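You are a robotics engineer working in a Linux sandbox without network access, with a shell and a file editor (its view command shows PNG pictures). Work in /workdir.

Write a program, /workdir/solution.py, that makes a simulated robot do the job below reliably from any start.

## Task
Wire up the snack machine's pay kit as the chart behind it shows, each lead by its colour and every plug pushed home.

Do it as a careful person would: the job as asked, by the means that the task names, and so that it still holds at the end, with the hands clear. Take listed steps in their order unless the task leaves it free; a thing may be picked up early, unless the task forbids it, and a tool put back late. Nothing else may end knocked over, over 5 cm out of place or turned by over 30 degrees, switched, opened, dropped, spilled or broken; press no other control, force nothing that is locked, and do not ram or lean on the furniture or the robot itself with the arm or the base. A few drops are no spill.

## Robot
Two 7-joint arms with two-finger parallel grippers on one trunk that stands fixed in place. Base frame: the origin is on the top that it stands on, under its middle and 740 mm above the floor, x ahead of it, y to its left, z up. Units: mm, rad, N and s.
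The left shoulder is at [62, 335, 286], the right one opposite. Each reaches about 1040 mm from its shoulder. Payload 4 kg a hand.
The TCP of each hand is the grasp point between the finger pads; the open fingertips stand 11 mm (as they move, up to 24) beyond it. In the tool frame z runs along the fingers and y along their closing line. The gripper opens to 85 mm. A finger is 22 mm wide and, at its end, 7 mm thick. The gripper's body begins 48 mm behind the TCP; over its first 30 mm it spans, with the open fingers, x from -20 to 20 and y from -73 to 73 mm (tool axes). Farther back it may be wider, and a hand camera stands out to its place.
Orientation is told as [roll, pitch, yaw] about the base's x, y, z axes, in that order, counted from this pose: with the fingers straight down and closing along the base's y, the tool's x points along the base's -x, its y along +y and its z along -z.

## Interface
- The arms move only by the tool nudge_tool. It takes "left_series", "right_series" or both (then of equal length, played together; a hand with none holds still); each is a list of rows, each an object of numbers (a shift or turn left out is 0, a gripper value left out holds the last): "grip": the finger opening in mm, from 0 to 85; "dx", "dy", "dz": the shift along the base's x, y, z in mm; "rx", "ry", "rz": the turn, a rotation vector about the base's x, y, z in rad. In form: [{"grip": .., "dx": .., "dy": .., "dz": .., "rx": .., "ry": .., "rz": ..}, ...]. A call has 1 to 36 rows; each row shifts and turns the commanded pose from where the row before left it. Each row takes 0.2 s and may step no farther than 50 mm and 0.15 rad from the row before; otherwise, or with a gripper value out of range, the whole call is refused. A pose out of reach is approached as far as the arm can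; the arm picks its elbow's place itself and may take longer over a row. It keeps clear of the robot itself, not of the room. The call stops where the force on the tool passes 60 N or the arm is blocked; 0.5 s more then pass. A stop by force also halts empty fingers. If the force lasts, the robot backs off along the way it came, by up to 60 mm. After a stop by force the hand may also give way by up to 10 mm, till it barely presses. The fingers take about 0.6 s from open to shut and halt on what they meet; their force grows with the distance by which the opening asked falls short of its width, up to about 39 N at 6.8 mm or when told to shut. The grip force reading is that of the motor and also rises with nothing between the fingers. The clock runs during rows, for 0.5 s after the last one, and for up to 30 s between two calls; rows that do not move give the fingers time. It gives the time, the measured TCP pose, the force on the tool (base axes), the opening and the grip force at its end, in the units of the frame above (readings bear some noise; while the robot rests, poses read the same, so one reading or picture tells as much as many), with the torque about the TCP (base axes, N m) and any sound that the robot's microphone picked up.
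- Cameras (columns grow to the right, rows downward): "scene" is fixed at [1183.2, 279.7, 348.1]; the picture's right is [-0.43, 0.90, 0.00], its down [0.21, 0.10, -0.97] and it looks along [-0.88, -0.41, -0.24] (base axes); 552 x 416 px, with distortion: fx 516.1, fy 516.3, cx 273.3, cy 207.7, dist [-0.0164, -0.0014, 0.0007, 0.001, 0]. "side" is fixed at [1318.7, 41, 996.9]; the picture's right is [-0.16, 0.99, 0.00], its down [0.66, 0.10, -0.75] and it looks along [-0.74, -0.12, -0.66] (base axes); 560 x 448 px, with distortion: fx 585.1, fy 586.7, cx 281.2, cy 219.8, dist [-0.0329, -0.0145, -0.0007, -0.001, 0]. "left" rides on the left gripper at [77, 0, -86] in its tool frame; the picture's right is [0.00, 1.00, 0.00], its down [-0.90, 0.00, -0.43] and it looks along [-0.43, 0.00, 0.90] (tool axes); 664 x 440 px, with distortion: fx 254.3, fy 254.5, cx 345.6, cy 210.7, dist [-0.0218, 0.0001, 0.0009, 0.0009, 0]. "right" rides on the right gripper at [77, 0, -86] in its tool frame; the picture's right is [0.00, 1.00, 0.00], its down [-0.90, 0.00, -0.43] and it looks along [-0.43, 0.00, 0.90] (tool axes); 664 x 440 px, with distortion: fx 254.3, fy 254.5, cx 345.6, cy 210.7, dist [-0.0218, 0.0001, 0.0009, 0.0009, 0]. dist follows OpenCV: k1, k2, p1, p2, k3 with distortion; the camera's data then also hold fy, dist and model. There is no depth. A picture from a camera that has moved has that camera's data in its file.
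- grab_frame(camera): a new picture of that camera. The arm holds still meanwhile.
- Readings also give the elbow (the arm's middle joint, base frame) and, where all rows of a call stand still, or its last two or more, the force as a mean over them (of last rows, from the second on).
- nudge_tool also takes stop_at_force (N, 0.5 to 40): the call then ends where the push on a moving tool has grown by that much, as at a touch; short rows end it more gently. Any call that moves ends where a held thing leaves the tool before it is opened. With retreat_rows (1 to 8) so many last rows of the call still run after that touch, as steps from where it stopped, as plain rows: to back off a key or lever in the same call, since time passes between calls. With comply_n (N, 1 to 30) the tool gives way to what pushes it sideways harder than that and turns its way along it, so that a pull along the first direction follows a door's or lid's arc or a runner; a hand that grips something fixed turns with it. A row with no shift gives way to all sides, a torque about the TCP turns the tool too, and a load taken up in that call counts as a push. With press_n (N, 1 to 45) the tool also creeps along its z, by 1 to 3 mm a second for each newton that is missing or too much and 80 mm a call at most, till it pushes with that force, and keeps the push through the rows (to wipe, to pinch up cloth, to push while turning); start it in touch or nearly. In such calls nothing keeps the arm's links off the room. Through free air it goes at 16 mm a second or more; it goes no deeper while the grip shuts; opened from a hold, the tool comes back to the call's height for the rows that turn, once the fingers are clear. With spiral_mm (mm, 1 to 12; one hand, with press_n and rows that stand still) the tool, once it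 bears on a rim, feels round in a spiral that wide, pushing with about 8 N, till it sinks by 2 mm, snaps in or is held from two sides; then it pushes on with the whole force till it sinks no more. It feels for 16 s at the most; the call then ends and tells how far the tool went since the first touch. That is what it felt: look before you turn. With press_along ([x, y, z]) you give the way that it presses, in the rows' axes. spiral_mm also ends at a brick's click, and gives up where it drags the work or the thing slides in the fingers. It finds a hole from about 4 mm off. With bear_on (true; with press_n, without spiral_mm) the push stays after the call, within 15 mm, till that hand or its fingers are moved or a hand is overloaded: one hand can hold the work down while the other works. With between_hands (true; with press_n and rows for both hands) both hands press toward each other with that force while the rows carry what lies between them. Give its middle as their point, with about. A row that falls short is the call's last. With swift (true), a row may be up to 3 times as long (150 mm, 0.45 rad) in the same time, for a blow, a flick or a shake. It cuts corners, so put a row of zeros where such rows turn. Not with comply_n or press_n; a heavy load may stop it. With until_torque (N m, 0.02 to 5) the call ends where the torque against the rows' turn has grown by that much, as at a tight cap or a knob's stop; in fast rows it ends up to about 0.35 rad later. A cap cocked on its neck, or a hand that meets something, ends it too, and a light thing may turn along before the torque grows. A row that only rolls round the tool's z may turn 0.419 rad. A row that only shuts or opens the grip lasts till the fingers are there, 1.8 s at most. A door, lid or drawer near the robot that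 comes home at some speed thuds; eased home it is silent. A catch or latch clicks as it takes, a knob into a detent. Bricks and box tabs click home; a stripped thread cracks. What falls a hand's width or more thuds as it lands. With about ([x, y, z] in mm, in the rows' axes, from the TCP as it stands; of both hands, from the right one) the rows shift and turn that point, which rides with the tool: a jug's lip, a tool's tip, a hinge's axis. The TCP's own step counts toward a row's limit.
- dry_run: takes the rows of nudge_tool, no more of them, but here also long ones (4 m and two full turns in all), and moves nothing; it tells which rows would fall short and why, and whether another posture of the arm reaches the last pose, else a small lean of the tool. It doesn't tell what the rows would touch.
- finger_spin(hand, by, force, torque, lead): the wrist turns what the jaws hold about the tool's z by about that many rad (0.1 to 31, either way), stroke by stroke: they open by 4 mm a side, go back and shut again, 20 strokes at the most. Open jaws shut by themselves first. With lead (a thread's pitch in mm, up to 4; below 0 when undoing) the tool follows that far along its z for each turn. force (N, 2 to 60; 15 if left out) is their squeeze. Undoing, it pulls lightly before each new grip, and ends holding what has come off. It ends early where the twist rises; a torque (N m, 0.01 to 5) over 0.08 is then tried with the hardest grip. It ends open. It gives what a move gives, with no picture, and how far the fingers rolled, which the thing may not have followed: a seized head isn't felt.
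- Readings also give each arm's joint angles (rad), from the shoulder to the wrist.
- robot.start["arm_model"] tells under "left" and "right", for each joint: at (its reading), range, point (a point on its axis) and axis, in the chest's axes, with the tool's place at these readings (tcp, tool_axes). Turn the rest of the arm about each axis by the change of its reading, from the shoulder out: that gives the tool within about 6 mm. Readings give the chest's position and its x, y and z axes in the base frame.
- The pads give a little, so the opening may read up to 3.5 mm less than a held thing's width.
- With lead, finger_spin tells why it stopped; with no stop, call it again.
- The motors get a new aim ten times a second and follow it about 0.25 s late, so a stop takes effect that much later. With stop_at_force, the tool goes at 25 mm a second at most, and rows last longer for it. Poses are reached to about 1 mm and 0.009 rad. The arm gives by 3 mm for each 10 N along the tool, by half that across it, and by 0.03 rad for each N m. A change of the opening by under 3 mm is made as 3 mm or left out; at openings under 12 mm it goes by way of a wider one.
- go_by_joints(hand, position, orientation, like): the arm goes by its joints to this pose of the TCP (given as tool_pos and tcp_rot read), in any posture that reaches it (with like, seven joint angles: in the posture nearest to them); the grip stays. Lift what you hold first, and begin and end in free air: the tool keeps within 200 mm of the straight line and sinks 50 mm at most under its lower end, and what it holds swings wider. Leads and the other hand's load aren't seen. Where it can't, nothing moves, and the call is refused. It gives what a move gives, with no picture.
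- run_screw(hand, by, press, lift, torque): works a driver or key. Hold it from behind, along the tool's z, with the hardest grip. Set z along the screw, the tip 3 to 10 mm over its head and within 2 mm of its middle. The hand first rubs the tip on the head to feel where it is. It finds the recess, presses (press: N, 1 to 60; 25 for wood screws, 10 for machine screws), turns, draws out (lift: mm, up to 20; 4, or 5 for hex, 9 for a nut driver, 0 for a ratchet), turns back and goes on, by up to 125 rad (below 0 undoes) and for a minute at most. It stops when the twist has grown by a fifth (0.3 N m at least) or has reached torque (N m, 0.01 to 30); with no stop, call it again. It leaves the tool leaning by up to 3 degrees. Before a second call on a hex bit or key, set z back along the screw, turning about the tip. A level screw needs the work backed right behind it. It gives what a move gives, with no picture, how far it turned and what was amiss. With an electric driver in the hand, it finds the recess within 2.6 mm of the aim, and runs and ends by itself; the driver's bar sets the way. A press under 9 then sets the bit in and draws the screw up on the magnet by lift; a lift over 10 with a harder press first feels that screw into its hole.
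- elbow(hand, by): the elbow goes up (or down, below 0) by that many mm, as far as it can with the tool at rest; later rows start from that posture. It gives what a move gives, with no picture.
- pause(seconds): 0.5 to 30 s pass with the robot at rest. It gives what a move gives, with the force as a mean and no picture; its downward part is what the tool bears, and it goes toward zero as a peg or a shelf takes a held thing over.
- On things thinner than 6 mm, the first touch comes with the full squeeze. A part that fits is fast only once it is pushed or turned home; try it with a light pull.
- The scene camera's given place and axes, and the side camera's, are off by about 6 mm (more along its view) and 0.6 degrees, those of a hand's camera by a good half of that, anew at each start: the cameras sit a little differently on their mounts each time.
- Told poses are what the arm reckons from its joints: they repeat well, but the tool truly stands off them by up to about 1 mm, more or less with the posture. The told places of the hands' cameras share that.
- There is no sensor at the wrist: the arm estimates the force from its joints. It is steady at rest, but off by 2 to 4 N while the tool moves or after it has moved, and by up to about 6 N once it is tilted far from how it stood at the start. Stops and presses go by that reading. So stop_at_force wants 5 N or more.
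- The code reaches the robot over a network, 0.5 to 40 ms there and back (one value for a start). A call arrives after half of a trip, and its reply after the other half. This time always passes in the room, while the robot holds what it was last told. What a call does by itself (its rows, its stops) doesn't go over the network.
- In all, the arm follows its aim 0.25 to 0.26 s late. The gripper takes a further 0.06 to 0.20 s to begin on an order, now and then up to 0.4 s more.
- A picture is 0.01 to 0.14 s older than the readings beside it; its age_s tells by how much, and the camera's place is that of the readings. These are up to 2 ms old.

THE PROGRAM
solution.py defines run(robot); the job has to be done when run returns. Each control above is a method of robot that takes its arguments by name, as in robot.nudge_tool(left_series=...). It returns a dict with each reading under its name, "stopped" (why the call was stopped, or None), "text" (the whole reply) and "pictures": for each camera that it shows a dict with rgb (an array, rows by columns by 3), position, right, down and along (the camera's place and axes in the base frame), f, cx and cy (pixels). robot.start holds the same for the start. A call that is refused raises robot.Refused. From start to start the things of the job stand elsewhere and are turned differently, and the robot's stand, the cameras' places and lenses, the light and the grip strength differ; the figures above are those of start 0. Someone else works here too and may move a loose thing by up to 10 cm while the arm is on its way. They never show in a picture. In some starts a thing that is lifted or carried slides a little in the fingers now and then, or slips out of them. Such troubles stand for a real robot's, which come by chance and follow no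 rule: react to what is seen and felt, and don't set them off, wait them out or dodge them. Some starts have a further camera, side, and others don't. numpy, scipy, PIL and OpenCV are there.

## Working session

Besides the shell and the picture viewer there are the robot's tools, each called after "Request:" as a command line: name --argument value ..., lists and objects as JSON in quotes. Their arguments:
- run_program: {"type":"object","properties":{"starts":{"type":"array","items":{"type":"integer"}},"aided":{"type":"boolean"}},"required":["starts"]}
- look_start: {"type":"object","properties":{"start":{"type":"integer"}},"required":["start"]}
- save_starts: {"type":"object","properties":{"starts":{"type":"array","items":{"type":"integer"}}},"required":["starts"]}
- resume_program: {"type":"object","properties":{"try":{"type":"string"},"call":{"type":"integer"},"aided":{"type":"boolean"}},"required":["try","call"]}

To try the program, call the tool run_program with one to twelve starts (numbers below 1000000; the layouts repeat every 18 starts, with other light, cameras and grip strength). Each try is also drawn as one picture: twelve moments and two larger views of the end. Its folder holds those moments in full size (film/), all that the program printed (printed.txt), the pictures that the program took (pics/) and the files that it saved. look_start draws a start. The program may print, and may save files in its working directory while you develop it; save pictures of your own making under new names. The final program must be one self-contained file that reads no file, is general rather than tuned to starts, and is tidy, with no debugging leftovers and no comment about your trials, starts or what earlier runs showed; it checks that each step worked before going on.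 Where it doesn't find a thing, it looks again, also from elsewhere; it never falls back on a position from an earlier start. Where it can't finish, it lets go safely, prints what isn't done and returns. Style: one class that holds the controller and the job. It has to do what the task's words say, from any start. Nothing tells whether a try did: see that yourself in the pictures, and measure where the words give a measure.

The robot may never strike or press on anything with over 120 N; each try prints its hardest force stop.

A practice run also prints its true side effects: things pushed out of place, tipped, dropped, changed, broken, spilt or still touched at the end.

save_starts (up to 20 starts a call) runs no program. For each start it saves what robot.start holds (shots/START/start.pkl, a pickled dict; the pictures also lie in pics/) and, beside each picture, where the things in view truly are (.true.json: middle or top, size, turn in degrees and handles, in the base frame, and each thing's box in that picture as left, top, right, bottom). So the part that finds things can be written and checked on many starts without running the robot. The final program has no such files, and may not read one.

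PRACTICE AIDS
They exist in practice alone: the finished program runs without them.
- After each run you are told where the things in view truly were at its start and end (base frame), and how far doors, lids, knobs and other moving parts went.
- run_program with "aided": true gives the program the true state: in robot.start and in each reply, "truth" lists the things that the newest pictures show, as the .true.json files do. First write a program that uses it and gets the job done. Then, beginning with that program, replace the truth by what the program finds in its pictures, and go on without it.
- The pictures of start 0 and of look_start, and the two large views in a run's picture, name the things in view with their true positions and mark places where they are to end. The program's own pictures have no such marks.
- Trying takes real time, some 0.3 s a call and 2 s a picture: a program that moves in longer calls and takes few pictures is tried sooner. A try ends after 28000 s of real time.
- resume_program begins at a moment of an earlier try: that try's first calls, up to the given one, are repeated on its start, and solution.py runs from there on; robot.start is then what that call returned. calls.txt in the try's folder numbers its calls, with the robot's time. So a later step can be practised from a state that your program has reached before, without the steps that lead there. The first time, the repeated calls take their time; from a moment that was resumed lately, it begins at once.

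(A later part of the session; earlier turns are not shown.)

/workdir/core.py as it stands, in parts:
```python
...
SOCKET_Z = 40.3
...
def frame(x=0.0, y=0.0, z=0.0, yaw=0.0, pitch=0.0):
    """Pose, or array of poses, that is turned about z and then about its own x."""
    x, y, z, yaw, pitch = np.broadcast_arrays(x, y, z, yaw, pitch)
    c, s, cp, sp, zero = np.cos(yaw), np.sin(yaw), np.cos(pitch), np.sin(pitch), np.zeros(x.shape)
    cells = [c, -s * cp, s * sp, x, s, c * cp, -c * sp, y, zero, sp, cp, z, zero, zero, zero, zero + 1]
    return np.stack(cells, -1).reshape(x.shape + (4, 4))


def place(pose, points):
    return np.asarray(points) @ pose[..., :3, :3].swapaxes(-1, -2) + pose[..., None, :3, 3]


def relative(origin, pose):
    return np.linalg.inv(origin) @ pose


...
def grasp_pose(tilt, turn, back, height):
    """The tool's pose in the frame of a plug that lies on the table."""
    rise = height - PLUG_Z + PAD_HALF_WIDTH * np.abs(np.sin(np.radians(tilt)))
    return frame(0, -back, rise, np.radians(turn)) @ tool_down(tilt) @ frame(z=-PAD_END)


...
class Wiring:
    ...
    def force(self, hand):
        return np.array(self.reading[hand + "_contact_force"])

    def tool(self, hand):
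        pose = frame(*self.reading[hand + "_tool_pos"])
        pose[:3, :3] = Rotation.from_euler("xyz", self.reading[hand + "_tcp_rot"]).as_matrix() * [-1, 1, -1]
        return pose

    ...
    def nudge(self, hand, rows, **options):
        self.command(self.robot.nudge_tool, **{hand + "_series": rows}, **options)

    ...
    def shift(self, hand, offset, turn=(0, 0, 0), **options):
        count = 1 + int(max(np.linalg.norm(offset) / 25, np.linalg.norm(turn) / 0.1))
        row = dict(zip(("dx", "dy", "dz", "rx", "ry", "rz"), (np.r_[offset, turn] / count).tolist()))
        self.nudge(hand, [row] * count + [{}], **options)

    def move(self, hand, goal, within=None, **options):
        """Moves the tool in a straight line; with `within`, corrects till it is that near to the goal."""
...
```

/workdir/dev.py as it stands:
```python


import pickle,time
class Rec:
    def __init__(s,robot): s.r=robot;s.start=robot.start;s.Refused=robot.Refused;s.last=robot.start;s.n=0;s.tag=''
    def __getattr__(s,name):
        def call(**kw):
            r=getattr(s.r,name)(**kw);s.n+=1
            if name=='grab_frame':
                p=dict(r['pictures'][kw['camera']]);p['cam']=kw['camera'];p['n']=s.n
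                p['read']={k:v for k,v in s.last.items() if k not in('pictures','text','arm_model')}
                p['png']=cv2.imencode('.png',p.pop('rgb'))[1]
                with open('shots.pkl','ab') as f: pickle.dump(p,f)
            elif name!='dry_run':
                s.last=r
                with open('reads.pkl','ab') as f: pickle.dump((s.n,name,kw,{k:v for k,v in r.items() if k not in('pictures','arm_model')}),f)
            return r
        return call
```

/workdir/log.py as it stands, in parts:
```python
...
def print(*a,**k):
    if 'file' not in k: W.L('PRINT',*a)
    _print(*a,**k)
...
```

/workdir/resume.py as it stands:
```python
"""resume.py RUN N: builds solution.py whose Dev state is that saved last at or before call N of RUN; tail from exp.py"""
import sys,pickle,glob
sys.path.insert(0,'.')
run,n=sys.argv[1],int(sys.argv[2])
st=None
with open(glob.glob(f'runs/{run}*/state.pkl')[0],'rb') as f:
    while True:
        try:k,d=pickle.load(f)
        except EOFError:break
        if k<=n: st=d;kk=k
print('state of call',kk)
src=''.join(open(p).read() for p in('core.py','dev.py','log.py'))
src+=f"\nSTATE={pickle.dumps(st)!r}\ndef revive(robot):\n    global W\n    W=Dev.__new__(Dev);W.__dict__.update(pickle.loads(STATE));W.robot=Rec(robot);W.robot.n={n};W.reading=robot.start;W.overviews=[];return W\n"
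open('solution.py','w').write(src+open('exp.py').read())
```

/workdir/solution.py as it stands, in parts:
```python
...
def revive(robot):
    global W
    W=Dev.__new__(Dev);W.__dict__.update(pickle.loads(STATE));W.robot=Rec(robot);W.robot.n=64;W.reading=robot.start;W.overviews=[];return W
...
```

```bash
cd /workdir && ls runs/016_start0 && head -150 runs/016_start0/log.txt | cut -c1-190; cat exp.py
```

```text
calls.txt
film
film.png
log.txt
pics
printed.txt
reads.pkl
shots.pkl
solution.py
state.pkl
[9 t22] kit [303.89  50.5   44.54]
[12 t30] kit [311.41  31.    45.6 ]
[14 t37]   travel off right [ 0.02  0.    0.05 -0.01 -0.03  0.01  0.01]
[17 t44] cal left [ 1.25  2.85 -3.42]
[22 t59]   travel off right [ 0.04 -0.    0.05  0.   -0.02 -0.    0.03]
[23 t59] cal right [-2.88 -2.17  2.05]
[25 t66]   socket -190 [4.67 2.  ] q0.86
[25 t66]   socket -75 [3.23 1.51] q0.97
[25 t66]   socket 75 [1.9  0.75] q0.97
[25 t66]   socket -25 [2.75 1.25] q0.96
[25 t66]   socket 190 [1.27 0.3 ] q0.99
[25 t66]   socket 25 [2.3  0.89] q0.96
[27 t69]   socket -190 [2.67 2.57] q0.88
[27 t69]   socket -75 [1.7  1.78] q0.97
[27 t69]   socket -310 [3.8  3.23] q0.99
[27 t69]   socket 75 [0.1  0.67] q0.96
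[27 t69]   socket -25 [1.15 1.33] q0.97
[27 t69]   socket 25 [0.7  1.01] q0.96
[30 t76]   travel off right [ 0.01  0.01  0.03 -0.02 -0.02  0.01  0.01]
[33 t80]   socket 75 [2.81 1.51] q0.95
[33 t80]   socket 190 [2.97 0.45] q0.99
[33 t80]   socket 25 [2.41 2.08] q0.85
[33 t80]   socket 310 [ 2.77 -0.85] q0.76
[33 t80] kit [312.38  33.79  45.21]
[35 t85]   travel off left [ 0.02  0.    0.03 -0.   -0.01  0.    0.01]
[42 t97] survey 2 g(72.0,-197.3,7.5,9)q0.85 r(-219.0,-125.2,7.5,-20)q0.84 y(2.8,-138.1,7.5,-22)q0.83 y(-268.6,-47.4,7.5,-16)q0.81 b(-24.6,-44.4,7.5,-2)q0.80 g(210.1,-171.8,7.5,8)q0.78 r(-87.
[42 t97] PLAN yellow (-268.6,-47.4,7.5,-16) -> -310 plug_in left [3. 0. 8. 6.] m-3  0.3s
[45 t104]   travel off right [ 0.02  0.01  0.04 -0.02 -0.02  0.01  0.  ]
[55 t120]   inhand [-0.41  0.09  0.4 ] q0.70 w17.3
[61 t126]   inhand [-0.12  0.08  0.03] q0.80 w17.3
[61 t126]   socket -310 [0.11 2.25] q0.94
[61 t126]   aim (-309.9,-11.8,40.3,-0)
[65 t131]   nudge {'press_n': 12} (-309.6,-15.6,40.4,0) [ -0.68 -10.96   0.3 ] None 
[66 t148]   nudge {'press_n': 12, 'spiral_mm': 5} (-309.2,-14.8,40.3,0) [-3.06 -6.14  4.5 ] None 
[67 t149]   nudge {'press_n': 20} (-309.2,-14.9,40.7,1) [ -5.09 -19.57   0.3 ] None 
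[68 t151]   nudge {'press_n': 28} (-308.9,-14.6,41.2,1) [ -6.11 -27.63  -0.7 ] None 
[71 t154] PRINT Setback: the yellow plug did not go home.
[71 t154] RECOVER
[83 t177]   travel off right [-0.06 -0.   -0.07 -0.    0.02 -0.   -0.02]
[87 t182] survey 2 g(71.7,-196.7,7.5,9)q0.85 r(-218.4,-125.0,7.5,-20)q0.84 y(2.6,-137.7,7.5,-22)q0.82 y(-268.0,-46.6,7.5,-18)q0.81 b(-25.1,-44.0,7.5,-2)q0.79 r(-88.3,-174.8,7.5,-21)q0.79 g(2
[87 t182] PLAN blue (254.5,-48.3,7.5,-2) -> 310 plug_in left [13.   0.   8.   4.5] m26  0.3s
[90 t190]   travel off right [ 0.02 -0.    0.04  0.   -0.02 -0.    0.01]
[97 t199]   inhand [0.01 0.   0.25] q0.72 w17.3
[99 t202]   travel off left [ 0.02 -0.01  0.04 -0.   -0.03 -0.01  0.02]
[103 t205]   inhand [-0.68 -0.    0.3 ] q0.74 w17.3
[103 t205]   socket 310 [ 0.63 -0.63] q0.85
[103 t205]   aim (310.6,-14.7,40.3,-0)
[107 t210]   nudge {'press_n': 12} (310.5,-17.6,40.8,-0) [  0.1  -11.31  -0.9 ] None 
[108 t227]   nudge {'press_n': 12, 'spiral_mm': 5} (310.8,-16.4,42.6,0) [-8.93 -4.92  9.  ] None 
[109 t229]   nudge {'press_n': 20} (311.0,-16.2,42.9,-0) [ -7.92 -19.7    6.5 ] None 
[110 t231]   nudge {'press_n': 28} (311.0,-16.1,43.4,-0) [ -8.09 -27.05   5.4 ] None 
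[113 t234] PRINT Setback: the blue plug did not go home.
[113 t234] RECOVER
[117 t239]   nudge {'stop_at_force': 6} (256.1,-47.8,8.9,-1) [1.27 0.28 2.9 ] None stopped in row 2 (left hand): the force on the tool changed 
[124 t253]   travel off right [-0.06  0.   -0.07 -0.    0.01 -0.   -0.01]
[128 t258] survey 2 g(72.9,-196.7,7.5,10)q0.85 r(-218.6,-125.3,7.5,-20)q0.83 y(3.0,-137.1,7.5,-22)q0.82 y(-268.3,-47.0,7.5,-17)q0.82 b(-24.6,-42.9,7.5,-3)q0.80 r(-88.1,-174.3,7.5,-21)q0.79 g
[128 t258] PLAN red (-218.6,-125.3,7.5,-20) -> -190 relocate left [-10   0   4   3] m56 spot(-210.0,-90.0,7.5,-0) 9.2s
[131 t276]   travel off right [ 0.02 -0.    0.06  0.   -0.04  0.    0.02]
[141 t290]   inhand [0.56 0.09 0.44] q0.83 w17.3
[153 t313]   travel off right [-0.04 -0.   -0.05  0.    0.01 -0.   -0.02]
[157 t319] survey 2 g(72.2,-197.0,7.5,10)q0.86 y(2.9,-137.7,7.5,-22)q0.83 r(-210.7,-92.6,7.5,-14)q0.82 y(-267.9,-46.7,7.5,-18)q0.81 b(-24.8,-44.4,7.5,-2)q0.80 r(-87.8,-174.9,7.5,-19)q0.79 g(
[157 t319] PLAN red (-210.7,-92.6,7.5,-14) -> -190 plug_in left [3. 0. 8. 6.] m-5  0.3s
[160 t327]   travel off right [ 0.02  0.01  0.04 -0.01 -0.03  0.01  0.01]
[163 t334]   travel off left [-0.02 -0.   -0.04 -0.    0.03 -0.   -0.02]
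[168 t340]   inhand [0.4  0.04 0.22] q0.74 w17.3
[172 t344]   inhand [0.16 0.04 0.46] q0.83 w17.3
[172 t344]   socket -190 [0.43 1.99] q0.89
[172 t344]   aim (-189.6,-12.1,40.3,-0)
[176 t349]   nudge {'press_n': 12} (-189.3,-16.4,40.6,0) [ -0.68 -11.24  -0.7 ] None 
[177 t366]   nudge {'press_n': 12, 'spiral_mm': 5} (-190.3,-15.7,41.9,-2) [ 2.88 -5.03  7.2 ] None 
[178 t368]   nudge {'press_n': 20} (-190.4,-15.3,42.6,-1) [  0.28 -20.44   1.4 ] None 
[179 t370]   nudge {'press_n': 28} (-190.4,-14.9,42.9,-1) [  0.61 -27.58   0.5 ] None 
[183 t373] PRINT Setback: the red plug did not go home.
[183 t373] RECOVER
[185 t376]   travel off left [-0.02 -0.   -0.03 -0.    0.03 -0.   -0.02]
[195 t395]   travel off right [-0.07 -0.   -0.07  0.    0.01 -0.01 -0.02]
[199 t401] survey 2 g(72.2,-197.1,7.5,10)q0.85 r(-210.0,-92.8,7.5,-24)q0.83 y(2.7,-137.8,7.5,-22)q0.83 y(-268.0,-46.8,7.5,-18)q0.82 b(-24.8,-44.4,7.5,-2)q0.79 r(-84.3,-172.5,7.5,-32)q0.79 g(
[199 t401] PLAN green (210.0,-171.8,7.5,9) -> 190 plug_in right [20.  0.  4.  3.] m23  0.3s
[208 t412]   inhand [ 2.09 -0.01 -1.62] q0.70 w16.7
[212 t417]   inhand [ 1.51 -0.01 -1.19] q0.79 w16.7
[212 t417]   socket 190 [-0.51  1.57] q0.40
[212 t417]   aim (190.0,-14.1,40.3,-0)
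[216 t422]   nudge {'press_n': 12} (190.4,-18.2,40.6,-1) [ 0.39 -9.19 -0.9 ] None 
[217 t438]   nudge {'press_n': 12, 'spiral_mm': 5} (192.2,-17.7,39.9,3) [ -3.2  -6.  -12.2] None 
[218 t440]   nudge {'press_n': 20} (192.3,-17.6,40.4,3) [ -7.43 -20.34  -9.4 ] None 
[219 t443]   nudge {'press_n': 28} (192.4,-17.2,41.2,3) [-1.69  1.84 -0.3 ] None stopped in row 7 (right hand): the arm was blocked; the comm
[220 t444] PRINT Setback: the green plug did not go home.
[220 t444] RECOVER
[234 t466] survey 2 g(71.7,-193.9,7.5,28)q0.85 r(-210.4,-92.8,7.5,-24)q0.83 y(3.0,-137.8,7.5,-22)q0.82 y(-268.4,-46.7,7.5,-17)q0.81 b(-24.7,-44.1,7.5,-2)q0.80 r(-84.8,-172.4,7.5,-32)q0.78 g(
[234 t466] PLAN red (-84.8,-172.4,7.5,-32) -> -75 plug_in right [13.   0.   8.   4.5] m39  0.3s
[244 t480]   inhand [ 0.68  0.01 -1.29] q0.67 w17.3
[248 t483]   inhand [ 0.64  0.05 -1.18] q0.78 w17.3
[248 t483]   socket -75 [-0.33  1.  ] q0.88
[248 t483]   aim (-75.3,-13.1,40.3,-0)
[252 t488]   nudge {'press_n': 12} (-73.9,-16.8,40.0,-0) [  0.24 -11.6   -0.3 ] None 
[253 t505]   nudge {'press_n': 12, 'spiral_mm': 5} (-73.6,-15.8,43.9,1) [-6.04 -7.54 -3.  ] None 
[254 t507]   nudge {'press_n': 20} (-73.7,-15.8,44.2,1) [ -7.   -19.07  -2.  ] None 
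[255 t509]   nudge {'press_n': 28} (-73.4,-15.5,44.4,1) [ -9.23 -28.75  -1.1 ] None 
[258 t512] PRINT Setback: the red plug did not go home.
[258 t512] RECOVER
[262 t516]   nudge {'stop_at_force': 6} (-85.7,-172.1,10.3,-32) [-0.64  0.36  0.1 ] None stopped in row 2 (right hand): the force on the tool changed
[270 t528] survey 2 g(71.6,-194.3,7.5,28)q0.85 y(2.8,-137.9,7.5,-22)q0.82 r(-212.3,-90.1,7.5,-16)q0.82 y(-268.5,-47.1,7.5,-17)q0.81 b(-24.8,-44.3,7.5,-2)q0.79 r(-85.0,-172.6,7.5,-28)q0.77 g(
[270 t528] PLAN yellow (2.8,-137.9,7.5,-22) -> 75 plug_in right [13.   0.   8.   4.5] m39  0.3s
[278 t539]   inhand [ 0.55 -0.02 -0.79] q0.64 w17.3
[282 t543]   inhand [ 0.13  0.   -1.11] q0.78 w17.3
[282 t543]   socket 75 [-0.43  1.08] q0.44
[282 t543]   aim (75.0,-14.1,40.3,-0)
[284 t546]   nudge {'press_n': 12} (75.5,-16.8,40.6,-1) [ -1.24 -11.52  -0.1 ] None 
[285 t555]   nudge {'press_n': 12, 'spiral_mm': 5} (75.5,-16.4,41.6,-0) [ 0.   0.  -1.9] None stopped in row 7 (right hand): it sank and bears again, or i
[286 t557]   nudge {'press_n': 20} (75.2,-16.2,42.0,-1) [ -3.89 -19.5    0.8 ] None 
[287 t559]   nudge {'press_n': 28} (75.5,-15.8,42.1,-2) [ -4.2  -27.99   2.8 ] None 
[291 t563] PRINT Setback: the yellow plug did not go home.
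[291 t563] RECOVER
[298 t572]   travel off right [ 0.05 -0.    0.05  0.   -0.01 -0.    0.01]
[303 t580] survey 2 g(71.2,-193.8,7.5,28)q0.86 y(2.7,-136.9,7.5,-16)q0.82 r(-212.1,-89.4,7.5,-19)q0.82 b(-25.2,-43.8,7.5,-3)q0.80 r(-82.6,-168.4,7.5,-21)q0.80 y(-268.5,-45.6,7.5,1)q0.80 g(20
[303 t580] PLAN blue (-25.2,-43.8,7.5,-3) -> 25 plug_in right [13.   0.   8.   4.5] m39  0.4s
[313 t593]   inhand [ 0.37  0.04 -0.86] q0.68 w17.3
[317 t596]   inhand [ 0.41  0.04 -1.16] q0.75 w17.3
[317 t596]   socket 25 [-0.33  0.55] q0.93
[317 t596]   aim (24.7,-13.5,40.3,-0)
[321 t601]   nudge {'press_n': 12} (24.4,-20.9,40.3,-0) [ -2.66 -12.65   1.2 ] None 
[322 t611]   nudge {'press_n': 12, 'spiral_mm': 5} (24.7,-16.3,41.1,-3) [-0.71  0.   -0.3 ] None stopped in row 7 (right hand): it sank and bears again, or i
[323 t613]   nudge {'press_n': 20} (25.0,-12.4,41.1,-3) [ -2.19 -18.52   1.1 ] snap 
[334 t627] survey 2 g(71.6,-194.2,7.5,28)q0.85 r(-212.2,-89.5,7.5,-19)q0.82 y(-268.5,-45.9,7.5,1)q0.80 r(-82.0,-168.7,7.5,-21)q0.79 g(209.3,-171.5,7.5,11)q0.76 b(256.1,-46.7,7.5,7)q0.67 y(10
[334 t627] PLAN green (71.6,-194.2,7.5,28) -> -25 plug_in right [13.   0.   8.   4.5] m39  0.4s
[341 t638]   inhand [ 2.49  0.02 -1.85] q0.86 w17.3
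[345 t642]   inhand [ 1.26 -0.   -1.4 ] q0.77 w16.7
[345 t642]   socket -25 [-0.33  6.06] q0.28
[345 t642]   aim (-25.0,-14.1,40.3,-0)
[348 t646]   nudge {'press_n': 12} (-24.2,-18.0,40.6,-0) [ -1.6  -11.59   0.4 ] None 
[349 t663]   nudge {'press_n': 12, 'spiral_mm': 5} (-23.6,-17.0,40.5,-0) [-4.2 -6.7  2.9] None 
[350 t665]   nudge {'press_n': 20} (-23.9,-16.5,40.7,-0) [ -6.37 -19.85   3.7 ] None 
[351 t667]   nudge {'press_n': 28} (-23.8,-12.2,39.7,-1) [ -6.96 -27.48   2.  ] snap 
[361 t680] survey 2 g(205.1,-161.8,7.5,-54)q0.84 r(-212.1,-89.5,7.5,-18)q0.81 y(-268.5,-45.2,7.5,0)q0.80 r(-81.8,-168.9,7.5,-21)q0.80 b(255.8,-47.1,7.5,8)q0.67 y(10.5,-130.3,7.5,-8)q0.65
[361 t680] PLAN yellow (-268.5,-45.2,7.5,0) -> -310 plug_in left [3. 0. 8. 6.] m-3  0.3s
[364 t687]   travel off right [ 0.02 -0.01  0.06  0.01 -0.04 -0.01  0.02]
[372 t700]   inhand [0.58 0.09 0.42] q0.80 w17.3
[376 t703]   inhand [0.55 0.11 0.4 ] q0.79 w17.3
[376 t703]   socket -310 [0.43 2.92] q0.93
[376 t703]   aim (-309.6,-11.2,40.3,-0)
[380 t708]   nudge {'press_n': 12} (-309.5,-15.9,40.6,0) [ -1.88 -11.87  -2.8 ] None 
[381 t725]   nudge {'press_n': 12, 'spiral_mm': 5} (-310.5,-15.0,39.6,-2) [ 0.32 -8.98 -5.2 ] None 
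[382 t727]   nudge {'press_n': 20} (-310.4,-14.6,40.3,-2) [ -3.18 -19.5   -7.7 ] None 
[383 t728]   nudge {'press_n': 28} (-310.2,-13.9,41.5,-2) [ -2.43 -27.5   -8.3 ] None 
[386 t731] PRINT Setback: the yellow plug did not go home.
[386 t731] RECOVER
[395 t746]   travel off left [ 0.02  0.    0.04 -0.01 -0.01  0.01  0.01]
[398 t753]   travel off right [-0.08  0.   -0.09 -0.    0.01 -0.   -0.02]
[402 t758] survey 2 g(205.4,-161.3,7.5,-54)q0.84 r(-212.1,-89.5,7.5,-19)q0.82 y(-267.9,-45.9,7.5,-3)q0.81 r(-81.8,-168.5,7.5,-21)q0.80 b(255.9,-46.6,7.5,7)q0.67 y(10.8,-129.8,7.5,-8)q0.63
[402 t758] PLAN blue (255.9,-46.6,7.5,7) -> 310 plug_in left [13.   0.   8.   4.5] m26  0.3s
def show(w,h,tag):
    r=relative(w.kit,w.tool(h)@w.held)
    print(tag,r[:3,3],'rpy',np.degrees(Rotation.from_matrix(r[:3,:3]).as_rotvec()).round(1),'F',(w.force(h)@w.kit[:3,:3]).round(1),'M',(np.array(w.reading[h+'_moment'])@w.kit[:3,:3]),w.reading.get('heard') or '',(w.reading['stopped'] or '')[:70],w.opening(h))
def run(robot):
    w=revive(robot);h='left';w.held=np.linalg.inv(grasp_pose(3,0,8,6))
    T0=w.tool(h);inward=w.kit[:3,1]
    def back():
        for _ in range(4):
            load=-w.force(h)@inward
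            if load<3:break
            w.shift(h,-inward*load/2)
        w.shift(h,-inward*12);show(w,h,'out');w.move(h,T0,within=.3)
    show(w,h,'start')
    for pitch,opt in((0,{}),(2.5,{}),(-2.5,{}),(0,{'comply_n':2})):
        P=T0@w.held
        w.move(h,P@frame(y=20)@frame(pitch=np.radians(pitch))@frame(y=-20)@np.linalg.inv(w.held),within=.3)
        print('---',pitch,opt)
        for n in(8,12,16,20,24,28,33):
            w.nudge(h,[{}]*10,press_along=inward.tolist(),press_n=n,**opt);show(w,h,n)
            if w.reading.get('heard'):break
        back()
```

View /workdir/runs/016_start0/film.png

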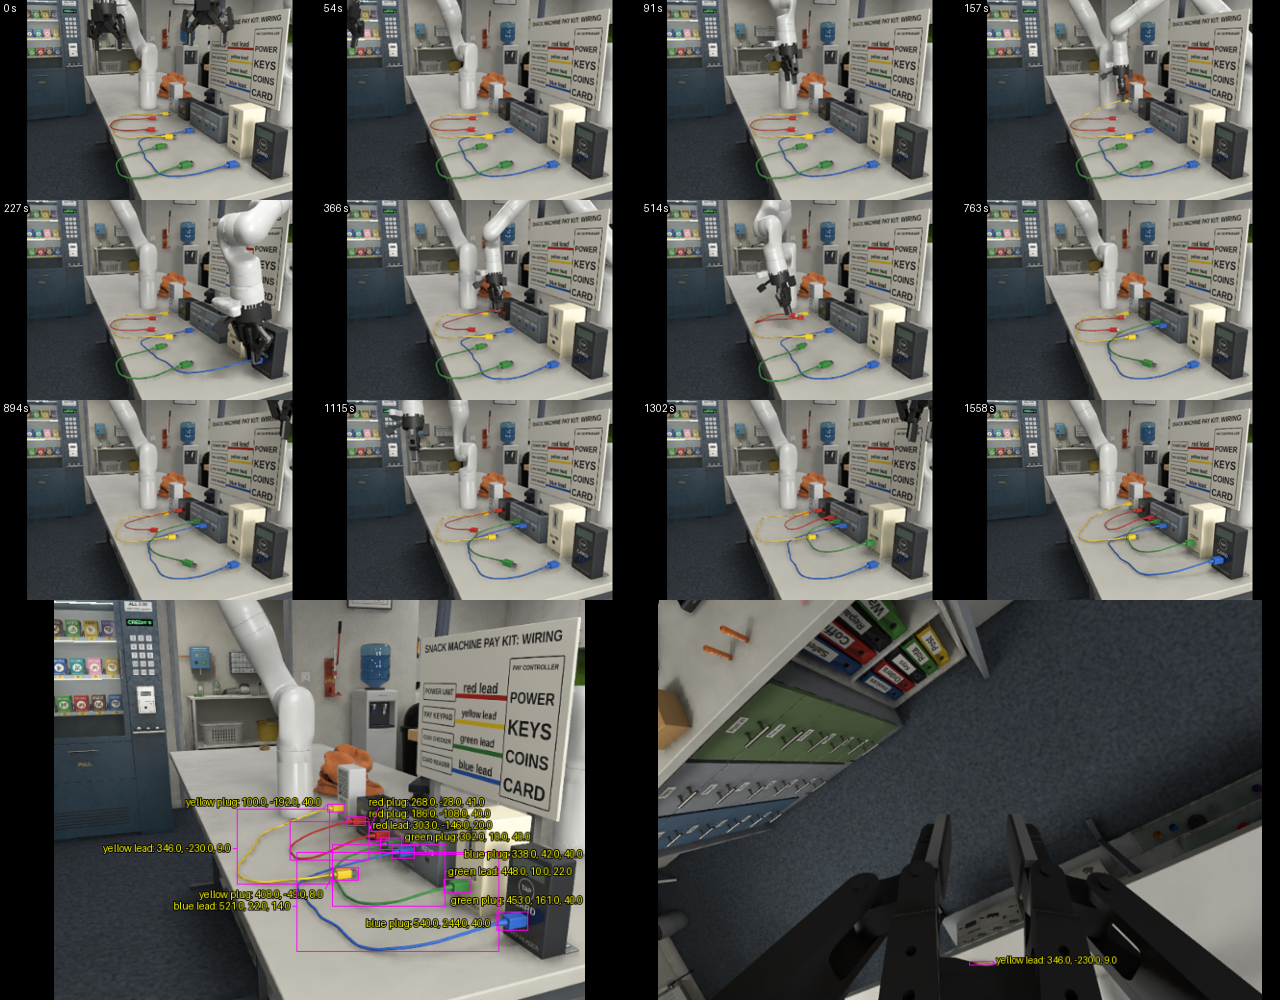

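```bash
cd /workdir && cat > exp.py <<'EOF'
import os
def show(w,h,tag,home):
    r=relative(home,w.tool(h)@w.held)
    rv=np.degrees(Rotation.from_matrix(r[:3,:3]).as_rotvec())
    F=w.force(h)@w.kit[:3,:3]
    return f"{tag}:y{r[1,3]:.1f} z{r[2,3]:.1f} p{rv[0]:.1f} F{F[0]:.0f},{F[1]:.0f},{F[2]:.0f} {w.reading.get('heard') or ''}{(w.reading['stopped'] or '')[:50]}"
def run(robot):
    w=revive(robot);h,grip,sx,dx,dy=CASE
    w.held=np.linalg.inv(grasp_pose(*grip))
    home=w.kit@frame(sx+dx,dy,SOCKET_Z)
    T0=w.tool(h);inward=w.kit[:3,1];across=w.kit[:3,0]
    def back():
        for _ in range(4):
            load=-w.force(h)@inward
            if load<3:break
            w.shift(h,-inward*load/2)
        o=str(w.reading.get('heard'))
        w.shift(h,-inward*14);o+=str(w.reading.get('heard'));w.move(h,T0,within=.3);return o
    for pitch,gain in((1,.11),(-2,.11),(4,.11),(1,.2),(1,0)):
        P=T0@w.held
        w.move(h,P@frame(y=22)@frame(pitch=np.radians(pitch))@frame(y=-22)@np.linalg.inv(w.held),within=.3)
        o=[];last=0
        for n in(10,15,20,25,30,35):
            turn=across*np.radians(gain*(n-last))/4;last=n
            tip=place(w.tool(h)@w.held,[[0,20,0]])[0]-w.tool(h)[:3,3]
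            w.nudge(h,[dict(zip(('rx','ry','rz'),turn.tolist()))]*4+[{}]*6,press_along=inward.tolist(),press_n=n,about=tip.tolist());o.append(show(w,h,n,home))
            if w.reading.get('heard'):break
        print('--',pitch,gain,'|'.join(o),back())
CASE=('right',(20,0,4,3),190,0,-14.1)
EOF
python3 resume.py 016 215
```

```text
state of call 199
```

Request:
resume_program --try "runs/016_start0" --call 215

```text
start 0: the program ran to its end; ended at 508 s after 66 calls; force stops 0; side effects: pk green lead a is still touched; picture: runs/018_start0/film.png
truly, at the start (base frame, mm): red lead middle [354.0, -280.0, 5.0]; red plug middle [245.0, -209.0, 8.0], turned 25.0 degrees; red plug middle [372.0, -150.0, 8.0], turned 24.0 degrees; yellow lead middle [345.0, -260.0, 3.0]; yellow plug middle [154.0, -187.0, 8.0], turned 28.0 degrees; yellow plug middle [410.0, -59.0, 8.0], turned 23.0 degrees; green lead middle [631.0, -60.0, 3.0]; green plug middle [580.0, 63.0, 8.0], turned 53.0 degrees; green plug middle [501.0, -52.0, 8.0], turned 55.0 degrees; blue lead middle [529.0, -24.0, 3.0]; blue plug middle [526.0, 181.0, 8.0], turned 44.0 degrees; blue plug middle [324.0, -14.0, 8.0], turned 42.0 degrees
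truly, at the end (base frame, mm): red lead middle [329.0, -271.0, 3.0]; red plug middle [228.0, -180.0, 8.0], turned 21.0 degrees; red plug middle [373.0, -148.0, 8.0], turned 13.0 degrees; yellow lead middle [346.0, -261.0, 3.0]; yellow plug middle [153.0, -187.0, 8.0], turned 27.0 degrees; yellow plug middle [410.0, -59.0, 8.0], turned 23.0 degrees; green lead middle [582.0, 26.0, 14.0]; green plug middle [466.0, 149.0, 41.0], turned 45.0 degrees; green plug middle [497.0, -50.0, 8.0], turned 79.0 degrees; blue lead middle [530.0, -14.0, 3.0]; blue plug middle [526.0, 183.0, 8.0], turned 52.0 degrees; blue plug middle [324.0, -14.0, 8.0], turned 42.0 degrees; leaflet middle [337.0, 109.0, -227.0], turned 45.0 degrees
-- 1 0.11 10:y-4.2 z-0.8 p1.2 F-2,-10,0 |15:y0.6 z-0.9 p1.3 F-3,-15,-0 snap NoneNone
-- -2 0.11 10:y-4.6 z0.8 p-1.7 F-3,-10,2 |15:y-3.1 z0.8 p-1.5 F-3,-12,-3 |20:y0.8 z0.6 p-1.3 F-5,-20,0 snap NoneNone
-- 4 0.11 10:y-5.4 z-2.0 p3.9 F-2,-9,-2 |15:y-4.6 z-2.2 p4.0 F-3,-14,0 |20:y-4.2 z-2.3 p4.3 F-5,-20,1 |25:y-3.3 z-1.9 p4.1 F-6,-25,2 |30:y1.1 z-1.0 p4.1 F-7,-28,8 snap NoneNone
-- 1 0.2 10:y-3.9 z-0.1 p2.3 F-2,-10,2 |15:y1.2 z-0.6 p3.0 F-3,-15,2 snap NoneNone
-- 1 0 10:y-4.1 z1.0 p0.1 F-2,-10,2 |15:y-3.4 z1.0 p-0.1 F-4,-15,2 |20:y-3.0 z1.1 p-0.5 F-4,-20,3 |25:y1.1 z0.4 p-0.7 F-4,-25,2 snap NoneNone
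```

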